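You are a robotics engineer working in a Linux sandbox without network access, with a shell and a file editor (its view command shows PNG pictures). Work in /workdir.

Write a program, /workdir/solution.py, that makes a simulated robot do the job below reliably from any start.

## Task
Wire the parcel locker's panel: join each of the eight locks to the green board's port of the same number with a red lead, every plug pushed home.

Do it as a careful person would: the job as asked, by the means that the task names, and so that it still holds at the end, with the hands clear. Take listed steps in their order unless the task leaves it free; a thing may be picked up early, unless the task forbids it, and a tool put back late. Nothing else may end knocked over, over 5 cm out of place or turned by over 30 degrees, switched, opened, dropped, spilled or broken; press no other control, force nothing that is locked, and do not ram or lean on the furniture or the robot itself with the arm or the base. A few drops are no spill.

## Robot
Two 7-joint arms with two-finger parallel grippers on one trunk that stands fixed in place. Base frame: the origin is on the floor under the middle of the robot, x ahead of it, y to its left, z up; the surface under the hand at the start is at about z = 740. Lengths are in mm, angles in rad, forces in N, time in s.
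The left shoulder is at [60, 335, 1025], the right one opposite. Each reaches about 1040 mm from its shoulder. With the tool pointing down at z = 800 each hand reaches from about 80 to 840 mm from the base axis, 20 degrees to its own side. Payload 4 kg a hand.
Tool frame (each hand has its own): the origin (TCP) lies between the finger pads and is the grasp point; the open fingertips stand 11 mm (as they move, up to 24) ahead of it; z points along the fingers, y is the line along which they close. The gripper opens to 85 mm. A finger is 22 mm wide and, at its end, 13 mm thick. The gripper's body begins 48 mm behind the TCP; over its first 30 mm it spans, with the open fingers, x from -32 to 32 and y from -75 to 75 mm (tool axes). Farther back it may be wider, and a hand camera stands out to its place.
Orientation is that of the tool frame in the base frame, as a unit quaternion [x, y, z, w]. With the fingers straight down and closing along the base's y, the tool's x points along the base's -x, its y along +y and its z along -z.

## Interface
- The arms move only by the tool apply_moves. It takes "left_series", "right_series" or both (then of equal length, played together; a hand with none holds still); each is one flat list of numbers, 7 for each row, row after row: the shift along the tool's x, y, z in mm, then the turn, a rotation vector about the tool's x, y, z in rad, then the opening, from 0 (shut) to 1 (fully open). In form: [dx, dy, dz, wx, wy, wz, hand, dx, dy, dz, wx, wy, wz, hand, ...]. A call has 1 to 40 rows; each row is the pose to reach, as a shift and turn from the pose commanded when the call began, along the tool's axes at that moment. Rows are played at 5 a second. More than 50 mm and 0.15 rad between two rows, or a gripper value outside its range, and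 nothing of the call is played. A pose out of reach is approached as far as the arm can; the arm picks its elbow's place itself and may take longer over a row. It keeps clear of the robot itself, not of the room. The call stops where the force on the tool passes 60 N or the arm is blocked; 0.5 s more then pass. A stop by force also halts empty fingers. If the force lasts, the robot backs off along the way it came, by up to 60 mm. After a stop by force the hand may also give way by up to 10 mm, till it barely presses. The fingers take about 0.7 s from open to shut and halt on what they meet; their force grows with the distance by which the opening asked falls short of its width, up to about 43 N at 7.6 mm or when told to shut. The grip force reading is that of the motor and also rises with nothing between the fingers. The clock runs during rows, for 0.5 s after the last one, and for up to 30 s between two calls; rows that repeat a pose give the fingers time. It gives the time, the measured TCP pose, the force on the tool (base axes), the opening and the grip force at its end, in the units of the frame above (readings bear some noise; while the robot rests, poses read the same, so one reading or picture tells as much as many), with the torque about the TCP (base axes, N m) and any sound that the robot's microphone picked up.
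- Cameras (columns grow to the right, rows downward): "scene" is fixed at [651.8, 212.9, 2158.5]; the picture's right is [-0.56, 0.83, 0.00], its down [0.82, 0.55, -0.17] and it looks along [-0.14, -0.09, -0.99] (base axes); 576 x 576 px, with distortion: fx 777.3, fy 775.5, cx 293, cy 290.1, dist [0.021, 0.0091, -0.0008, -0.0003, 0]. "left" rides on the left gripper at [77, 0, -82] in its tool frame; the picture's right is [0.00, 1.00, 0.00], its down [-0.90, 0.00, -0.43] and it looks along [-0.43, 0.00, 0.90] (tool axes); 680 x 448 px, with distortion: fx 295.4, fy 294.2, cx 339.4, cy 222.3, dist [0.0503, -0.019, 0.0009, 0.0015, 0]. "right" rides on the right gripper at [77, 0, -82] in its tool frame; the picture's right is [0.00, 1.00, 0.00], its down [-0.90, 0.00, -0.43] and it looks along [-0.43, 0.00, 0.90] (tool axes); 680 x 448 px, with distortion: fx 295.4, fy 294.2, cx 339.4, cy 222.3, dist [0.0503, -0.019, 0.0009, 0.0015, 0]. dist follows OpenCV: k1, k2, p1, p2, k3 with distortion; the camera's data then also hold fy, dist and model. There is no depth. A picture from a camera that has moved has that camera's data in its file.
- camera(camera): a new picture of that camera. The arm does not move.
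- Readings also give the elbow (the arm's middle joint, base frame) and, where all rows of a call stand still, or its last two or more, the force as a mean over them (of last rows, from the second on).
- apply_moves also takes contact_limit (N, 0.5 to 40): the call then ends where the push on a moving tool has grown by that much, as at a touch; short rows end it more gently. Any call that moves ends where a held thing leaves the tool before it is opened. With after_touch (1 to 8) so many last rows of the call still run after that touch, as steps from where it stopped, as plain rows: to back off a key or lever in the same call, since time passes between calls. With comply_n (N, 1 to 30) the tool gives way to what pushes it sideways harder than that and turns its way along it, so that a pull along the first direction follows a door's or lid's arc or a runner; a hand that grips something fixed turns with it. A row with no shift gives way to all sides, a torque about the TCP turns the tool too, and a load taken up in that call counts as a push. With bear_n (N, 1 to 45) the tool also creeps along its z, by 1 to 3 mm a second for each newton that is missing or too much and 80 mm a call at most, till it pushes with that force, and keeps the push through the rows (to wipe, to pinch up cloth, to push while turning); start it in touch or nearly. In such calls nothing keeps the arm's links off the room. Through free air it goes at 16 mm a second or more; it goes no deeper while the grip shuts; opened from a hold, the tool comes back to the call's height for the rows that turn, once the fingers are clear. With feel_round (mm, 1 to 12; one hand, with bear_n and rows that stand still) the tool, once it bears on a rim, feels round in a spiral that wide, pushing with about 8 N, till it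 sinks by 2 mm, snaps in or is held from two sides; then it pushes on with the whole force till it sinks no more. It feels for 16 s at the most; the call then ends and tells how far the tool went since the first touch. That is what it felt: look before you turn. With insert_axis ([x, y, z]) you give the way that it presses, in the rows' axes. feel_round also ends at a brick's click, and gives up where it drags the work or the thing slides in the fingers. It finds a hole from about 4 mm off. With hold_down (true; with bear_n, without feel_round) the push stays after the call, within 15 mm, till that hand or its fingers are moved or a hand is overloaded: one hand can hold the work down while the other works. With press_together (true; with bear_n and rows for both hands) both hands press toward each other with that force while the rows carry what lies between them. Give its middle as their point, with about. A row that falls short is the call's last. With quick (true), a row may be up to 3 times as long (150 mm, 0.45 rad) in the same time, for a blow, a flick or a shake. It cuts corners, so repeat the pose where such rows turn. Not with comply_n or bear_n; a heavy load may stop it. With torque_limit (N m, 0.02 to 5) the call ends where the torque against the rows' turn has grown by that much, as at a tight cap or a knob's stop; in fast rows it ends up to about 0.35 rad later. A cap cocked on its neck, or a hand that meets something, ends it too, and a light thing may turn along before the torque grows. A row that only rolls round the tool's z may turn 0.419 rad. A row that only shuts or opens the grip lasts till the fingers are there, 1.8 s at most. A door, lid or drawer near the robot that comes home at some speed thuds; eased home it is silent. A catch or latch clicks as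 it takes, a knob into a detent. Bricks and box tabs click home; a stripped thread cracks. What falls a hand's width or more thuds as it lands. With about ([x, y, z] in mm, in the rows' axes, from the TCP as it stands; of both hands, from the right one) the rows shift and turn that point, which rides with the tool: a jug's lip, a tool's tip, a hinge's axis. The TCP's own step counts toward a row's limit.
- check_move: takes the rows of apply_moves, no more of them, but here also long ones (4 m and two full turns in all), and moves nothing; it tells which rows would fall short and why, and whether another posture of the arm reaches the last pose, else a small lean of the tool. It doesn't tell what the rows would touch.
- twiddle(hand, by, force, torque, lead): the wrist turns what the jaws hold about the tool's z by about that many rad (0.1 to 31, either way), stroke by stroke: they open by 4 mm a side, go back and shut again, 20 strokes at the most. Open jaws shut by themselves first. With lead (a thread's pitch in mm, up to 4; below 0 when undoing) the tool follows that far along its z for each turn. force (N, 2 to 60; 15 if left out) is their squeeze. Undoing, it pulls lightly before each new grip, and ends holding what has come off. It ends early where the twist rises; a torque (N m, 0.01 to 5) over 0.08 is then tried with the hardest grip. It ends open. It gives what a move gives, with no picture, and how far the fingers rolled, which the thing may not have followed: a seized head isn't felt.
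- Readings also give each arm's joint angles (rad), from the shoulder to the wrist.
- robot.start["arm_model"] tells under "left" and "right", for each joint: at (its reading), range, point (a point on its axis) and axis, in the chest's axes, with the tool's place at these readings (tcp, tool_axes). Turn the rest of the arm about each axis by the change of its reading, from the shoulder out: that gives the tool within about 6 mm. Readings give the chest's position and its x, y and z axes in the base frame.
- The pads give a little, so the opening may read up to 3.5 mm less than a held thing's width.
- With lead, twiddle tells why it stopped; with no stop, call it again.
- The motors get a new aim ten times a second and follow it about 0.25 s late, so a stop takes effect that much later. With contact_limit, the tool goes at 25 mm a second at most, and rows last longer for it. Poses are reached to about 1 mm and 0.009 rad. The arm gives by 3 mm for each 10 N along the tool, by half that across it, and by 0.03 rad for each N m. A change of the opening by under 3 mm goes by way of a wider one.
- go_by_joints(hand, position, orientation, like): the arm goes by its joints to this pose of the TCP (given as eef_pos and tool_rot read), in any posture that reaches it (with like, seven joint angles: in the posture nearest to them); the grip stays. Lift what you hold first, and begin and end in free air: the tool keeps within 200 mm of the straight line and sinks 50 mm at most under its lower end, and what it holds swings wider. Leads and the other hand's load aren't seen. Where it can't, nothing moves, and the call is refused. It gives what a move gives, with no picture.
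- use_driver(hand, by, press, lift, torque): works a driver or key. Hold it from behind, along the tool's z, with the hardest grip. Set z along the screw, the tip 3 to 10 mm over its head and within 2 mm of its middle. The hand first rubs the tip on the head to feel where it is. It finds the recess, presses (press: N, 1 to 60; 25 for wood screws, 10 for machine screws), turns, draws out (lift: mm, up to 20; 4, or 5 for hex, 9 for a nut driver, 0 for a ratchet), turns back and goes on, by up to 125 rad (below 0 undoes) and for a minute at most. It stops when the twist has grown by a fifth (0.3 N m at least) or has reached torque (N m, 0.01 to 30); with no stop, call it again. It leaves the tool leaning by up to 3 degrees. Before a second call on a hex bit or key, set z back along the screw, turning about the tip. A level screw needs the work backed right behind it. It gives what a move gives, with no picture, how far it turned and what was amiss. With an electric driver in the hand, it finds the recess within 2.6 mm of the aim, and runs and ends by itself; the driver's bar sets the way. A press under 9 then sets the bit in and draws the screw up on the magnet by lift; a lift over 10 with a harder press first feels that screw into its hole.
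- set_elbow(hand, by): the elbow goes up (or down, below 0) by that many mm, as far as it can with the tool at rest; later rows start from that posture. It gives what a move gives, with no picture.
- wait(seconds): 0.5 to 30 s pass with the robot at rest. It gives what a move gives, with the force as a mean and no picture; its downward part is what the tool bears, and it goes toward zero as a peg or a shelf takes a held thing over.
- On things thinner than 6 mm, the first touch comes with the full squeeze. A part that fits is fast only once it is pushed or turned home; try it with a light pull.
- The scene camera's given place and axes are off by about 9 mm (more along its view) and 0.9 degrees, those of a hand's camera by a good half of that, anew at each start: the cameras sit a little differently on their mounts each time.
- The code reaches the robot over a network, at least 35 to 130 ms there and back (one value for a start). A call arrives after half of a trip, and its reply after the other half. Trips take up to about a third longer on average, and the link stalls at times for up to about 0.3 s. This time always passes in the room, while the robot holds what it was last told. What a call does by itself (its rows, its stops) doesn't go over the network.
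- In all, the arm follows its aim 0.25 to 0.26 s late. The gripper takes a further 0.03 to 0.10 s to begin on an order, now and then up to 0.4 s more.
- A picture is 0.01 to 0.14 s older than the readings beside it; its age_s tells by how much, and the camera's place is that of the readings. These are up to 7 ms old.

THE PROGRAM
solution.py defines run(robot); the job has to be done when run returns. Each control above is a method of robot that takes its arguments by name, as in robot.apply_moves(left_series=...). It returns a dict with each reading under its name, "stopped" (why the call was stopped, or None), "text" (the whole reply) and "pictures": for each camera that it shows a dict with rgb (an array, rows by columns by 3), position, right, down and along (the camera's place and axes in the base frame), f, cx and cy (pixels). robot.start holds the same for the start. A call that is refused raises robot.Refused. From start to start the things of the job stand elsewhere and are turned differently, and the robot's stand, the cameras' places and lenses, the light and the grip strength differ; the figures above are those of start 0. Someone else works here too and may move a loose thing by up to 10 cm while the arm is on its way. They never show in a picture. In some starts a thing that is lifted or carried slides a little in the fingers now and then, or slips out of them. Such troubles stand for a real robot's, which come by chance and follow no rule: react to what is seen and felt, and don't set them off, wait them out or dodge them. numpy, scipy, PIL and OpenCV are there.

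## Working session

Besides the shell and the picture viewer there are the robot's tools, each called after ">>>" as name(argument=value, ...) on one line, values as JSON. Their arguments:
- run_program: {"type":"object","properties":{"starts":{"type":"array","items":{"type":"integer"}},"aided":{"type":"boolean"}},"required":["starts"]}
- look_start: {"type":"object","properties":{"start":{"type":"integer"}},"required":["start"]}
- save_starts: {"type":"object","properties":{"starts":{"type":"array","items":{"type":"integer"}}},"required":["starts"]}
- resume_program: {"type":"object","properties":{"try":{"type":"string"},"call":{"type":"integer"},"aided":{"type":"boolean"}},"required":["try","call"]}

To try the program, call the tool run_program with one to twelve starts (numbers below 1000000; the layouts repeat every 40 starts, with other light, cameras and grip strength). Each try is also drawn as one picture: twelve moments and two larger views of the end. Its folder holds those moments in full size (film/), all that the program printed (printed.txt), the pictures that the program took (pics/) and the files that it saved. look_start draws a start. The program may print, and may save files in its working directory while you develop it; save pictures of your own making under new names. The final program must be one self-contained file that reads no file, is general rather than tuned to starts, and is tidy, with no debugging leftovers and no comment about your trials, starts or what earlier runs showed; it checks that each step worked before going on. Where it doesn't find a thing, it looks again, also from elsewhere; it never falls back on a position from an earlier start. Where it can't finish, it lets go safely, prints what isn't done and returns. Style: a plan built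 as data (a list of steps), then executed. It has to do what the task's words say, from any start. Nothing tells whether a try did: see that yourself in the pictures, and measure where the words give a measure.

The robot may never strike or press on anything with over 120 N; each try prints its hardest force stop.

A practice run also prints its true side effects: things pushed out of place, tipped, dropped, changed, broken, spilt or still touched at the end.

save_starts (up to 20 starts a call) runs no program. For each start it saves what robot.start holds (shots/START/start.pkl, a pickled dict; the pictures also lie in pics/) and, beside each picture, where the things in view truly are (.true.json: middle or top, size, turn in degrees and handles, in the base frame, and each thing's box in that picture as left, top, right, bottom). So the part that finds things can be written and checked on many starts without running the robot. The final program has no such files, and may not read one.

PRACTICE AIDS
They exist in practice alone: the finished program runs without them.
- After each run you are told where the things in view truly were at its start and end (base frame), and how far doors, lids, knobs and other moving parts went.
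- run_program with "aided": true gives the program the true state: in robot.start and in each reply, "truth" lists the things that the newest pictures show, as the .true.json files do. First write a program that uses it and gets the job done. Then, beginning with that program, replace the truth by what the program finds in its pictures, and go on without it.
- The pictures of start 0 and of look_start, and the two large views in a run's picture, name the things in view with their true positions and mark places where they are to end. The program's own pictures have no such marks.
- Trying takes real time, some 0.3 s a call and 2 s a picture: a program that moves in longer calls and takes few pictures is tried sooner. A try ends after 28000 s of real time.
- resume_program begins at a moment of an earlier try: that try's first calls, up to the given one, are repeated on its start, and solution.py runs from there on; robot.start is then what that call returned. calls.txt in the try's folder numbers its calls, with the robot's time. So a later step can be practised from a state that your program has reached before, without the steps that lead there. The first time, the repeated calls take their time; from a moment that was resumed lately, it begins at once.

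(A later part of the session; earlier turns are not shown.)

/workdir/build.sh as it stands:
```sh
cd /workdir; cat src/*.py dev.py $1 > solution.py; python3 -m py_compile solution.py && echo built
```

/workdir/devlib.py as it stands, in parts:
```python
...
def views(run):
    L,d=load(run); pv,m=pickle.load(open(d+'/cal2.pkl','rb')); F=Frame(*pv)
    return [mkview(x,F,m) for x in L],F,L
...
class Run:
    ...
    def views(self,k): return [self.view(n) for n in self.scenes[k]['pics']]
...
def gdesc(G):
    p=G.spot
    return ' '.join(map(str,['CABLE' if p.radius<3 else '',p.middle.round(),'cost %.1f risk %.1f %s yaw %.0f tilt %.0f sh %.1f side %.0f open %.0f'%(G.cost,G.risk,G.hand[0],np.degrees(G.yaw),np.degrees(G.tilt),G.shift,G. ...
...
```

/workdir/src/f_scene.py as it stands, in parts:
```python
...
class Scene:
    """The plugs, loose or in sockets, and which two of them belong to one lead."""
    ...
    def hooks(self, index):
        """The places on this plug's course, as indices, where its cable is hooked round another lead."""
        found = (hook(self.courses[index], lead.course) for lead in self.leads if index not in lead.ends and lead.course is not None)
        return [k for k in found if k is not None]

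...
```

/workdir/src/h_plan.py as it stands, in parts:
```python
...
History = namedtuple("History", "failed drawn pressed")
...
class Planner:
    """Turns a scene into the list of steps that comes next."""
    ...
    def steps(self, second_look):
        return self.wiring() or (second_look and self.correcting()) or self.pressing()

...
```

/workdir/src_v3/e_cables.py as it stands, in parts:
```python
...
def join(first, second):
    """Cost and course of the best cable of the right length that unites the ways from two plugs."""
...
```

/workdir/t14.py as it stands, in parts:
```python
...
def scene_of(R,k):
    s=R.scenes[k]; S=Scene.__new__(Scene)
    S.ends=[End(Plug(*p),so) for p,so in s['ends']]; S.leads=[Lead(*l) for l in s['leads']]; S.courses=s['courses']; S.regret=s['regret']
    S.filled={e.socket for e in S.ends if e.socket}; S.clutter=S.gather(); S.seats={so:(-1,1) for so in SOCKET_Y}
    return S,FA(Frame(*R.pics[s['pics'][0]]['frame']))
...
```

```bash
cd /workdir && cat src/a_geom.py src/c_arms.py; cat t14.py devlib.py odd.py
```

```text
"""Wires the parcel locker's panel: one red lead from each lock to the port of the same number.

Lengths are in mm. Once the panel is found, places are given in the bench frame: its origin lies on the
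table under the middle of the socket row, x points into the sockets, y to the left and z up.
"""
from collections import namedtuple
from functools import lru_cache
from itertools import combinations, product

import cv2
import numpy as np
from scipy import fft, ndimage, optimize
from scipy.spatial import cKDTree
from scipy.spatial.transform import Rotation

HANDS = ("left", "right")
SIDE = {"left": 1.0, "right": -1.0}
X, Y, Z = np.eye(3)
TABLE_Z = 740.0
FULL_OPENING = 85.0

# The panel's face: where the sockets are along y, and their height over the table.
PORT_Y = {n: 119.0 - 34.0 * (n - 1) for n in range(1, 9)}
LOCK_Y = {1: 361.0, 2: 299.0, 3: 237.0, 4: 175.0, 5: -175.0, 6: -237.0, 7: -299.0, 8: -361.0}
SOCKET_Y = {**{("port", n): y for n, y in PORT_Y.items()}, **{("lock", n): y for n, y in LOCK_Y.items()}}
SOCKET_Z = 36.0
RING_RADIUS = 3.7

# A plug, along its axis from its middle: the cable's start, the body's ends and the pin's tip.
TAIL, BODY, TIP = -22.5, 14.0, 23.5
PLUG_RADIUS = 6.0

# Low and high corners of what the hand must not touch: the locks, their hasps, the diagram, the printer and the rack.
FURNITURE = np.array([[(0, -395, -50), (300, 395, 81)], [(12, -395, -50), (300, 395, 98)], [(125, -410, -50), (300, 410, 225)],
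                      [(-198, 438, -50), (-74, 900, 79)], [(-228, -900, -50), (-52, -474, 85)]], float)


# ---------------------------------------------------------------- geometry

def unit(v):
    v = np.asarray(v, float)
    return v / np.linalg.norm(v, axis=-1, keepdims=True)


def wrap(angle):
    return (angle + np.pi) % (2 * np.pi) - np.pi


def direction(yaw, pitch=0.0):
    yaw, pitch = np.broadcast_arrays(yaw, pitch)
    return np.stack([np.cos(yaw) * np.cos(pitch), np.sin(yaw) * np.cos(pitch), np.sin(pitch)], -1)


def tool_axes(yaw, tilt):
    """Fingers down and leaning by `tilt` towards the heading `yaw`, with the camera behind them."""
    return Rotation.from_euler("ZY", [yaw, -tilt]).as_matrix() @ np.diag([-1.0, 1.0, -1.0])


def box_corners(*spans):
    return np.stack(np.meshgrid(*spans), -1).reshape(-1, 3)


def furniture_gap(points):
    points = np.reshape(points, (-1, 1, 3))
    return np.maximum(FURNITURE[:, 0] - points, points - FURNITURE[:, 1]).max(-1).min()


class Frame:
    """An upright frame, by its origin and yaw in the base frame."""

    def __init__(self, x=0.0, y=0.0, z=0.0, yaw=0.0):
        self.values = np.array([x, y, z, yaw], float)
        self.origin, self.yaw = self.values[:3], float(yaw)
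        self.axes = Rotation.from_euler("z", yaw).as_matrix()

    def to_base(self, x, y, z):
        return self.origin + np.stack(np.broadcast_arrays(x, y, z), -1) @ self.axes.T

    def shifted(self, x, y, yaw=0.0):
        return Frame(*self.to_base(x, y, 0.0), self.yaw + yaw)

    def local(self, position, axes):
        return (np.asarray(position, float) - self.origin) @ self.axes, self.axes.T @ axes


class View:
    """An undistorted picture with its camera; `mount` corrects the camera's turn and place in its own axes."""

    def __init__(self, picture, mount=np.zeros(6), frame=Frame()):
        self.matrix = np.array([[picture["f"], 0, picture["cx"]],
                                [0, picture.get("fy", picture["f"]), picture["cy"]], [0, 0, 1]], float)
        raw = np.ascontiguousarray(picture["rgb"]).astype(np.float32)
        height, width = raw.shape[:2]
        x, y = cv2.initUndistortRectifyMap(self.matrix, np.array(picture.get("dist", np.zeros(5)), float), None,
                                           self.matrix, (width, height), cv2.CV_32FC1)
        self.rgb = np.maximum(cv2.remap(raw, x, y, cv2.INTER_CUBIC, borderMode=cv2.BORDER_REPLICATE), 0)
        self.clear = ((x > 1) & (x < width - 2) & (y > 1) & (y < height - 2)).astype(np.float32)
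        u, _, vt = np.linalg.svd(np.array([picture["right"], picture["down"], picture["along"]], float).T)
        self.given = frame.local(picture["position"], u @ vt)
        self.set_mount(mount)

    def set_mount(self, mount):
        position, axes = self.given
        self.position, self.axes = position + axes @ mount[3:], axes @ Rotation.from_rotvec(mount[:3]).as_matrix()

    def project(self, points):
        c = (np.asarray(points, float) - self.position) @ (self.axes @ self.matrix.T)
        return np.clip(c[..., :2] / np.maximum(c[..., 2:], 1e-3), -3000, 3000)

    def sample(self, points, image, cubic=False):
        """An image's values at a two-dimensional array of points; zero outside it."""
        pixels = self.project(points).astype(np.float32)
        return cv2.remap(image, pixels, None, cv2.INTER_CUBIC if cubic else cv2.INTER_LINEAR)

    def level(self, image, xs, ys, z):
        """An image as it falls on an even grid at the height z, rows along x and columns along y."""
        grid = np.array([[0, xs[1] - xs[0], xs[0]], [ys[1] - ys[0], 0, ys[0]], [0, 0, z]], float)
        grid[:, 2] -= self.position
        return cv2.warpPerspective(image, self.matrix @ self.axes.T @ grid, (len(ys), len(xs)),
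                                   flags=cv2.INTER_LINEAR | cv2.WARP_INVERSE_MAP)

    def hide(self, corners):
        """Marks what a convex thing with these corners covers as not seen."""
        cv2.fillConvexPoly(self.clear, cv2.convexHull(self.project(corners).round().astype(np.int32)), 0)

    def hide_fingers(self, position, axes, opening):
        half, tip = opening / 2, finger_length(opening)
        for side in (-1, 1):
            for spans in (((-12, 12), (half - 1.5, half + 11), (tip - 42, tip + 0.5)),
                          ((-20, 20), (half - 3, half + 34), (-62, tip - 42))):
                self.hide(position + (box_corners(*spans) * [1, side, 1]) @ axes.T)
        self.hide(position + box_corners((-32, 32), (-75, 75), (-62, -55)) @ axes.T)


def finger_length(opening):
    """How far the fingertips stand ahead of the grasp point."""
    return float(np.interp(opening, [0, 13, 30, 50, 70, 85], [24.3, 24.3, 23.3, 21.0, 16.3, 11.0]))


# ---------------------------------------------------------------- moving

SHOULDER = np.array([60.0, 335.0, 1025.0])
UPPER_ARM, FOREARM, WRIST_TO_TCP = 421.0, 314.0, 310.0
# The posture for the work, with the elbow up and the wrist turned over, so that the hand can roll far both ways.
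POSTURE = np.array([-0.3, 0.6, -0.8, 1.7, -2.5, -1.0, -0.6])
POSTURE_PLAY = np.array([1.4, 0.8, 0.9, 1.2, 1.0, 0.9, 1.5])


class Arms:
    """Absolute moves of both hands, in `frame`, on top of the robot's relative rows."""

    def __init__(self, robot):
        self.robot, self.reply = robot, robot.start
        self.frame = Frame()
        self.heard = ""
        self.commanded = {hand: self.reading(hand) for hand in HANDS}
        self.grip = {hand: min(self.opening(hand), FULL_OPENING) for hand in HANDS}
        self.mount = {hand: np.zeros(6) for hand in HANDS}
        self.lens = {hand: (robot.start["pictures"][hand]["position"] - position) @ axes
                     for hand, (position, axes) in self.commanded.items()}

    def reading(self, hand):
        return (np.array(self.reply[hand + "_eef_pos"], float),
                Rotation.from_quat(self.reply[hand + "_tool_rot"]).as_matrix())

    def pose(self, hand):
        return self.frame.local(*self.reading(hand))

    def aim(self, hand):
        return self.frame.local(*self.commanded[hand])

    def opening(self, hand):
        return float(self.reply[hand + "_opening"])

    def force(self, hand):
        return np.array(self.reply[hand + "_wrist_force"], float) @ self.frame.axes

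    def listen(self, reply):
        self.heard += " " + str(reply.get("heard") or "")
        return reply

    def look(self, hand, frame=None):
        frame = frame or self.frame
        view = View(self.listen(self.robot.camera(camera=hand))["pictures"][hand], self.mount[hand], frame)
        view.hide_fingers(*frame.local(*self.reading(hand)), self.opening(hand))
        return view

    def eye(self, hand, x, y, z, yaw=0.0, tilt=0.0):
        """The waypoint that puts the open hand's camera at a place; the angles are in degrees."""
        axes = tool_axes(np.radians(yaw), np.radians(tilt))
        return np.array([x, y, z], float) - axes @ self.lens[hand], axes, FULL_OPENING

    def strain(self, hand, position, axes):
        """Zero for an easy pose; grows as the arm nears its full stretch or fold, or its wrist nears a limit."""
        tool = self.frame.axes @ axes[:, 2]
        span = self.frame.to_base(*position) - WRIST_TO_TCP * tool - SHOULDER * [1, SIDE[hand], 1]
        length = np.linalg.norm(span)
        bend = np.arccos(np.clip((length ** 2 + FOREARM ** 2 - UPPER_ARM ** 2) / (2 * length * FOREARM), -1, 1))
        forearm = direction(np.arctan2(span[1], span[0]), np.arcsin(span[2] / length) - bend)
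        wrist = np.arccos(np.clip(forearm @ tool, -1, 1)) * (1 if tool[:2] @ unit(span[:2]) < np.hypot(*forearm[:2]) else -1)
        roll = SIDE[hand] * (np.arctan2(-axes[1, 0], -axes[0, 0]) + self.frame.yaw - np.arctan2(span[1], span[0]))
        excess = np.array([(length - 690) / 15, (280 - length) / 12, (0.35 - wrist) / 0.1, (roll - 2.3) / 0.15, (-2.9 - roll) / 0.15])
        return float(np.sum(excess.clip(0) ** 2))

    def samples(self, hand, waypoints, step):
        """Poses and openings, one a row, through waypoints (position, axes, opening); None keeps a value."""
        (position, axes), grip = self.commanded[hand], self.grip[hand]
        out = []
        for to_position, to_axes, to_grip in waypoints:
            to_position = position if to_position is None else self.frame.to_base(*to_position)
            to_axes = axes if to_axes is None else self.frame.axes @ to_axes
            grip = grip if to_grip is None else to_grip
            turn = Rotation.from_matrix(axes.T @ to_axes).as_rotvec()
            count = int(np.ceil(max(np.linalg.norm(to_position - position) / step,
                                    np.linalg.norm(turn) / min(0.13, step / 200), 1e-3)))
            for k in np.arange(1, count + 1) / count:
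                out.append((position + k * (to_position - position),
                            axes @ Rotation.from_rotvec(k * turn).as_matrix(), grip))
            position, axes = to_position, to_axes
        return out

    def move(self, paths, step=45.0, **options):
        """Plays {hand: waypoints}; returns why the robot stopped early, or None."""
        samples = {hand: self.samples(hand, waypoints, step) for hand, waypoints in paths.items()}
        length = max(len(s) for s in samples.values())
        samples = {hand: s + s[-1:] * (length - len(s)) for hand, s in samples.items()}
        for first in range(0, length, 40):
            series = {}
            for hand, poses in samples.items():
                position, axes = self.commanded[hand]
                rows = [[*axes.T @ (p - position), *Rotation.from_matrix(axes.T @ a).as_rotvec(), g / FULL_OPENING]
                        for p, a, g in poses[first:first + 40]]
                series[hand + "_series"] = [float(x) for x in np.ravel(rows)]
            self.reply = self.listen(self.robot.apply_moves(**series, **options))
            stopped = self.reply["stopped"] or ("out of reach" if "out of reach" in self.reply["text"] else None)
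            for hand, poses in samples.items():
                position, axes, self.grip[hand] = poses[first:first + 40][-1]
                at, turned = self.reading(hand)
                if np.linalg.norm(at - position) > 15 or Rotation.from_matrix(axes.T @ turned).magnitude() > 0.08:
                    stopped = stopped or "fell short"
                self.commanded[hand] = (position, axes)
            if stopped or "bear_n" in options:
                self.commanded.update({hand: self.reading(hand) for hand in samples})
                return stopped
        return None

    def unwind(self, hand, waypoint):
        """Goes to a waypoint in free air by the joints, into the working posture."""
        position, axes, _ = waypoint
        try:
            self.reply = self.listen(self.robot.go_by_joints(
                hand=hand, position=self.frame.to_base(*position).tolist(),
                orientation=Rotation.from_matrix(self.frame.axes @ axes).as_quat().tolist(), like=POSTURE.tolist()))
        except self.robot.Refused:
            return False
        self.commanded[hand] = self.reading(hand)
        return True

    def twisted(self, hand):
        return bool(np.any(abs(self.reply[hand + "_joint angles"] - POSTURE) > POSTURE_PLAY))
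from devlib import *
def scene_of(R,k):
    s=R.scenes[k]; S=Scene.__new__(Scene)
    S.ends=[End(Plug(*p),so) for p,so in s['ends']]; S.leads=[Lead(*l) for l in s['leads']]; S.courses=s['courses']; S.regret=s['regret']
    S.filled={e.socket for e in S.ends if e.socket}; S.clutter=S.gather(); S.seats={so:(-1,1) for so in SOCKET_Y}
    return S,FA(Frame(*R.pics[s['pics'][0]]['frame']))
def rollout(S,A,verbose=True):
    out=[]; risks=[]
    for step in range(16):
        P=Planner(A,S,[],[]); 

        import devlib; devlib.RISKY=1e9; st=P.wiring()
        if not st: break
        i,g,so=st[0][1],st[0][2],st[5][1]; j=S.partner(i); lead=S.lead_of(i)
        out.append('%s%d:%.0f'%(so[0][0].upper(),so[1],g.risk)); risks.append(g.risk)
        if S.ends[j].socket: c=loop_of(so[1])[:50]; c=c if so[0]=='lock' else c[::-1]
        else: c,p=half_loop(so,S.ends[j].plug); S.ends[j]=End(p,None)
        S.ends[i]=End(seated(so),so); S.filled.add(so); S.courses[i],S.courses[j]=c,c[::-1]
        S.leads[S.leads.index(lead)]=Lead((i,j),c,10,30); S.clutter=S.gather()
    return out,risks
if __name__=='__main__':
  for s in sys.argv[1:]:
    R=Run(f'009_start{s}'); S,A=scene_of(R,0); del R; t=time.time()
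    o,r=rollout(S,A); print(s,' '.join(o),'sum %.0f'%sum(r),'%.0fs'%(time.time()-t))
import pickle,time,glob,sys,json,os
for f in sorted(glob.glob('/workdir/src/*.py')): exec(compile(open(f).read(),f,'exec'))
np.set_printoptions(precision=2,suppress=True,linewidth=200)
def save(name,im,gain=1.0,z=1):
    im=np.clip(np.asarray(im,float)*gain,0,255).astype(np.uint8)
    if z!=1: im=cv2.resize(im,None,fx=z,fy=z,interpolation=cv2.INTER_CUBIC if z>1 else cv2.INTER_AREA)
    cv2.imwrite('/workdir/v/'+name+'.png',im[:,:,::-1] if im.ndim==3 else im)
def grid(ims,n):
    ims=list(ims); ims+= [np.zeros_like(ims[0])]*(-len(ims)%n)
    return np.vstack([np.hstack(ims[i:i+n]) for i in range(0,len(ims),n)])
def load(run):
    d=glob.glob(f'/workdir/runs/{run}')[0]
    L=[]; f=open(d+'/log.pkl','rb')
    try:
        while True:
            x=pickle.load(f); L+= x if isinstance(x,list) else [x]
    except EOFError: pass
    return L,d
def mkview(x,F,m):
    h=x['hand']; r=x['reply']
    v=View(x['picture'],m[h],F)
    v.tool=F.local(r[h+'_eef_pos'],Rotation.from_quat(r[h+'_tool_rot']).as_matrix()); v.hand=h
    v.hide_fingers(*v.tool,r[h+'_opening']); return v
def views(run):
    L,d=load(run); pv,m=pickle.load(open(d+'/cal2.pkl','rb')); F=Frame(*pv)
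    return [mkview(x,F,m) for x in L],F,L
def top(V,z=4,res=0.8,X_=(-400,10),Y_=(-500,500)):
    xs=np.arange(X_[1],X_[0],-res); ys=np.arange(Y_[1],Y_[0],-res)
    acc=np.zeros((len(xs),len(ys),3)); best=np.zeros((len(xs),len(ys)))
    for v in V:
        im=v.level(v.rgb,xs,ys,z); w=v.level(v.clear,xs,ys,z)
        d2=(xs[:,None]-v.position[0])**2+(ys[None]-v.position[1])**2+v.position[2]**2
        w=(w>0.99)/d2; m=w>best; acc[m]=im[m]*140/np.median(v.rgb[...,1][v.clear>0]); best=np.maximum(best,w)
    px=lambda p:np.stack([(Y_[1]-np.asarray(p)[...,1])/res,(X_[1]-np.asarray(p)[...,0])/res],-1)
    return np.ascontiguousarray(np.clip(acc,0,255).astype(np.uint8)),px
def ip(p): return tuple(int(round(a)) for a in p)
def truth(start,F):
    out=[]
    for f in glob.glob(f'/workdir/shots/{start}/pics/*.true.json'):
        for t in json.load(open(f))['things']:
            if t['name']=='barrel plug':
                c=F.local(t['centre'],np.eye(3))[0]
                if all(np.linalg.norm(c-o[0])>1 for o in out): out.append((c,t['yaw']+90,t['tilt']))
    return out
COL=[(255,255,0),(0,255,255),(0,0,255),(255,0,255),(255,255,255),(0,255,0),(0,0,0),(255,140,0)]
class Run:
    def __init__(self,run):
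        L,self.dir=load(run); self.L=L
        self.pics={x['n']:x for x in L if x['kind']=='pic'}; self.scenes=[x for x in L if x['kind']=='scene']
    def view(self,n,shades=True):
        x=self.pics[n]; p=dict(x['picture']); p['rgb']=cv2.imdecode(p['rgb'],cv2.IMREAD_COLOR)
        v=mkview(dict(x,picture=p),Frame(*x['frame']),{x['hand']:x['mount']}); v.n=n; v.opening=x['reply'][x['hand']+'_opening']
        return add_shades(v) if shades else v
    def views(self,k): return [self.view(n) for n in self.scenes[k]['pics']]
    def rgb(self,n):
        im=cv2.imdecode(self.pics[n]['picture']['rgb'],cv2.IMREAD_COLOR).astype(float); return np.clip(im*150/np.percentile(im[:250,:,1],60),0,255)
    def draw(self,k,X_=(-300,10),Y_=(-460,460),res=0.8,S=None,z=4):
        s=self.scenes[k]; im,px=top(self.views(k),z,res,X_,Y_)
        ends=s['ends'] if S is None else [(e.plug,e.socket) for e in S.ends]; leads=s['leads'] if S is None else S.leads
        for j,l in enumerate(leads):
            if l[1] is not None: cv2.polylines(im,[(px(l[1])*8).astype(np.int32)],False,COL[j%8],1,cv2.LINE_AA,3)
        for i,(p,so) in enumerate(ends):
            cv2.arrowedLine(im,ip(px(p[0]+TAIL*p[1])),ip(px(p[0]+TIP*p[1])),(255,255,0) if so is None else (255,255,255),1)
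            if so is None: cv2.putText(im,str(i),ip(px(p[0])+[8,0]),0,0.4,(255,255,255),1)
        return im
class FA(Arms):
    def __init__(self,F): self.frame=F
def gdesc(G):
    p=G.spot
    return ' '.join(map(str,['CABLE' if p.radius<3 else '',p.middle.round(),'cost %.1f risk %.1f %s yaw %.0f tilt %.0f sh %.1f side %.0f open %.0f'%(G.cost,G.risk,G.hand[0],np.degrees(G.yaw),np.degrees(G.tilt),G.shift,G.side,G.opening),G.entry[:2]]))
def draw_grasp(im,px,G,col=(0,255,255)):
    a,l=direction(G.yaw),direction(G.yaw+np.pi/2); c=G.spot.middle+G.shift*G.spot.axis+G.side*l
    for s in (-1,1):
        q=np.array([c+a*u+l*s*v for u,v in ((-11,G.opening/2),(11,G.opening/2),(11,G.opening/2+13),(-11,G.opening/2+13))])
        cv2.polylines(im,[px(q).round().astype(np.int32)],True,col,1)
    if G.entry.any():
        q=np.array([c+G.entry+a*u+l*v for u,v in ((-11,-13),(11,-13),(11,13),(-11,13))]); cv2.polylines(im,[px(q).round().astype(np.int32)],True,(0,0,255),1)
import sys,re,glob
# one line per unusual round
for run in sys.argv[1:]:
  for d in sorted(glob.glob('/workdir/runs/'+run),key=lambda d:int(d.split('start')[-1])):
    rounds=[]; cur=None; end=''
    for l in open(d+'/dev.txt',errors='ignore'):
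        l=l.rstrip()
        if l.startswith('SCENE'):
            t=l.split(); cur=dict(k=int(t[1]),s='',odd=False); rounds.append(cur)
            if t[6]!='16': cur['s']+=' n=%s'%t[6]; cur['odd']=True
            m=re.search(r'FILLDIFF (\{.*?\})',l)
            if m: cur['s']+=' FD'+re.sub(r"[ '()]|ock|ort",'',m.group(1)); cur['odd']=True
            for a,c,g in re.findall(r'(\S+-\S+) (\d+)/(\d+)',l):
                if int(c)>45 or int(g)<5: cur['s']+=' %s:%s/%s'%(re.sub(r'\(.*?\)','',a),c,g); cur['odd']|=int(g)<5
        elif cur is None: continue
        elif l.startswith('TAKE'):
            m=re.search(r'(CABLE)? ?\[(.*?)\] hd (\S+).*risk (\S+) (\w) yaw (\S+)',l)
            cur['s']+=' %s(%s|%s) r%s %s'%('cable' if m.group(1) else '',','.join('%.0f'%float(a) for a in m.group(2).split()),m.group(3),m.group(4),m.group(5))
            cur['odd']|=bool(m.group(1)) or float(m.group(4))>7
        elif l.startswith('INSERT'): cur['s']+='>'+l[9].upper()+l[16]
        elif l.startswith('TROUBLE'): cur['s']+=' !'+' '.join(l.split()[2:])[:44]; cur['odd']=True
        elif l.startswith(('PRESS','UNPLUG')): cur['s']+=' '+re.sub(r"[ '(),]",'',l); cur['odd']=True
        elif l.startswith('Traceback'): end+=' CRASH'
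        elif l.startswith('END'): end+=' '+l
    try: pr=open(d+'/printed.txt').read().strip().split('\n')[-1][:60]
    except Exception: pr=''
    print('==',d.split('/')[-1],len(rounds),'scenes',end,pr)
    n=0
    for r in rounds:
        if r['odd']:
            n+=1
            if n>12: print('   ...'); break
            print('  S%d%s'%(r['k'],r['s'][:170]))
            if 'out of reac' in r['s']: break
```

```bash
cd /workdir && cat > t28.py <<'EOF'
from devlib import *
from t14 import scene_of
run=sys.argv[1]; ks=[int(a) for a in sys.argv[2].split(',')]
R=Run(run)
for k in ks:
    t=time.time()
    earlier=scene_of(R,k-1)[0] if k else None
    A=scene_of(R,k)[1]
    S=Scene(R.views(k),R.scenes[k]['filled'],earlier)
    nm=lambda i:(S.ends[i].socket[0][0].upper()+str(S.ends[i].socket[1])) if S.ends[i].socket else '%d(%.0f,%.0f)'%(i,*S.ends[i].plug.middle[:2])
    print(k,len(S.ends),' ; '.join(f'{nm(l.ends[0])}-{nm(l.ends[1])} {l.cost:.0f}/{l.margin:.0f}' for l in S.leads),'%.0fs'%(time.time()-t))
    t=time.time(); P=Planner(A,S,History([],[],[])); st=P.steps(False)
    print('   hooks',{i:h for i,h in P.hooks.items() if h})
    if st: print('   ',[s[0] for s in st],st[0][1],gdesc(st[0][2]),st[5][1] if len(st)>5 else '','%.0fs'%(time.time()-t))
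    else: print('   nothing')
EOF
(python3 t28.py 013_start18 0,8,12,16 > o0.txt 2>&1 &) ; python3 t28.py 013_start14 0,6,12,17 > o1.txt 2>&1; sleep 20; cat o0.txt o1.txt
```

```text
0 16 10(-172,334)-12(-154,377) 14/60 ; 8(-61,-351)-11(-59,-399) 10/60 ; 7(-101,-67)-14(-80,-30) 11/13 ; 5(-82,235)-15(-103,278) 9/13 ; 4(-40,-124)-6(-47,-171) 10/60 ; 2(-109,-258)-3(-122,-213) 8/60 ; 1(-118,70)-13(-114,49) 11/13 ; 0(-121,129)-9(-96,171) 10/13 7s
   hooks {1: [31], 7: [19], 13: [9], 14: [13]}
    ['approach', 'take_aim', 'grip', 'slide_out', 'lift', 'insert', 'let_go'] 14  [-80. -30.   6.] cost 0.2 risk 0.0 r yaw -13 tilt 10 sh -5.0 side 0 open 25 [0. 0.] ('port', 5) 4s
8 16 12(-101,-67)-14(-80,-30) 13/59 ; 10(-61,-351)-13(-59,-398) 9/60 ; 7(-187,137)-11(-114,49) 10/59 ; L6-15(-36,-125) 11/35 ; P7-L7 12/35 ; P4-8(-129,189) 14/60 ; P2-L2 16/22 ; P1-9(-122,374) 11/22 7s
   hooks {7: [30], 11: [9], 12: [19], 14: [14], 15: [17]}
    ['approach', 'take_aim', 'grip', 'slide_out', 'lift', 'insert', 'let_go'] 11  [-114.   49.    6.] cost 1.0 risk 0.9 l yaw 23 tilt 10 sh -5.0 side 0 open 25 [0. 6.] ('port', 3) 1s
12 16 12(-129,35)-13(-253,113) 9/60 ; 10(-61,-351)-11(-59,-399) 10/60 ; L6-15(-36,-125) 12/34 ; L5-14(-55,-16) 11/60 ; P7-L7 13/34 ; P4-L4 14/38 ; P2-L2 14/38 ; P1-L1 14/60 6s
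   hooks {12: [8], 13: [33], 14: [13], 15: [16]}
    ['approach', 'take_aim', 'grip', 'slide_out', 'lift', 'insert', 'let_go'] 14  [-55. -16.   7.] cost 0.1 risk 0.0 r yaw 2 tilt 10 sh -5.0 side 0 open 25 [0. 0.] ('port', 5) 0s
16 16 14(-103,48)-15(-252,109) 8/60 ; P8-13(-65,-378) 10/50 ; P7-L7 13/18 ; P6-L6 16/18 ; P5-L5 14/50 ; P4-L4 12/40 ; P2-L2 14/40 ; P1-L1 13/60 5s
   hooks {14: [13], 15: [30]}
    ['approach', 'take_aim', 'grip', 'slide_out', 'lift', 'insert', 'let_go'] 13  [ -65. -378.    6.] cost 0.4 risk 0.0 r yaw -57 tilt 10 sh -5.0 side 0 open 25 [0. 0.] ('lock', 8) 0s
0 16 12(-55,157)-13(-53,110) 14/59 ; 11(-52,10)-14(-47,52) 30/17 ; 8(-121,18)-15(-123,42) 13/60 ; 6(-107,-96)-10(-75,-60) 12/17 ; 4(-73,-373)-5(-80,-327) 10/60 ; 3(-56,322)-7(-46,276) 15/60 ; 2(-96,-276)-9(-78,-233) 10/60 ; 0(-182,306)-1(-172,351) 9/60 9s
   hooks {6: [19, 21], 8: [0], 10: [12, 10], 11: [10], 14: [19], 15: [37]}
    ['approach', 'take_aim', 'grip', 'slide_out', 'lift', 'insert', 'let_go'] 12  [-55. 157.   7.] cost 0.1 risk 0.0 l yaw 5 tilt 10 sh -5.0 side 0 open 25 [0. 0.] ('lock', 3) 4s
6 16 13(-79,51)-15(-79,24) 14/21 ; 12(-53,111)-14(-55,157) 16/21 ; 9(-56,322)-10(-46,276) 12/60 ; 6(-182,306)-8(-171,351) 11/60 ; P8-L8 14/60 ; P7-7(-94,-275) 12/60 ; P6-11(-108,-101) 15/60 ; P3-L3 17/60 9s
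   hooks {11: [20], 13: [37], 15: [3]}
    ['approach', 'take_aim', 'grip', 'slide_out', 'lift', 'insert', 'let_go'] 7  [ -94. -275.    7.] cost 0.3 risk 0.0 r yaw -48 tilt 10 sh -5.0 side 0 open 25 [0. 0.] ('lock', 7) 1s
12 16 14(-53,58)-15(-58,34) 19/11 ; 11(-56,322)-13(-47,276) 14/60 ; L1-12(-179,302) 12/60 ; P8-L8 16/60 ; P7-L7 16/60 ; P6-L6 60/60 ; P5-L5 14/11 ; P3-L3 60/60 8s
   hooks {}
    ['approach', 'grip', 'slide_out', 'draw', 'let_go'] 14 CABLE [-121.   -6.   12.] cost 0.4 risk 0.1 r yaw 37 tilt 6 sh 0.0 side 2 open 16 [0. 0.]  1s
17 16 14(-177,69)-15(-62,28) 17/29 ; P8-L8 17/60 ; P7-L7 18/60 ; P6-L6 60/57 ; P5-L5 18/29 ; P3-L3 25/60 ; P2-L2 15/60 ; P1-L1 15/60 10s
   hooks {}
    ['approach', 'take_aim', 'grip', 'slide_out', 'lift', 'insert', 'let_go'] 14  [-177.   69.    7.] cost 0.5 risk 0.0 l yaw 73 tilt 10 sh -5.0 side 0 open 25 [0. 0.] ('lock', 4) 0s
```

```bash
cd /workdir && sh build.sh && rm -rf src_v4 && cp -r src src_v4
```

```text
built
```

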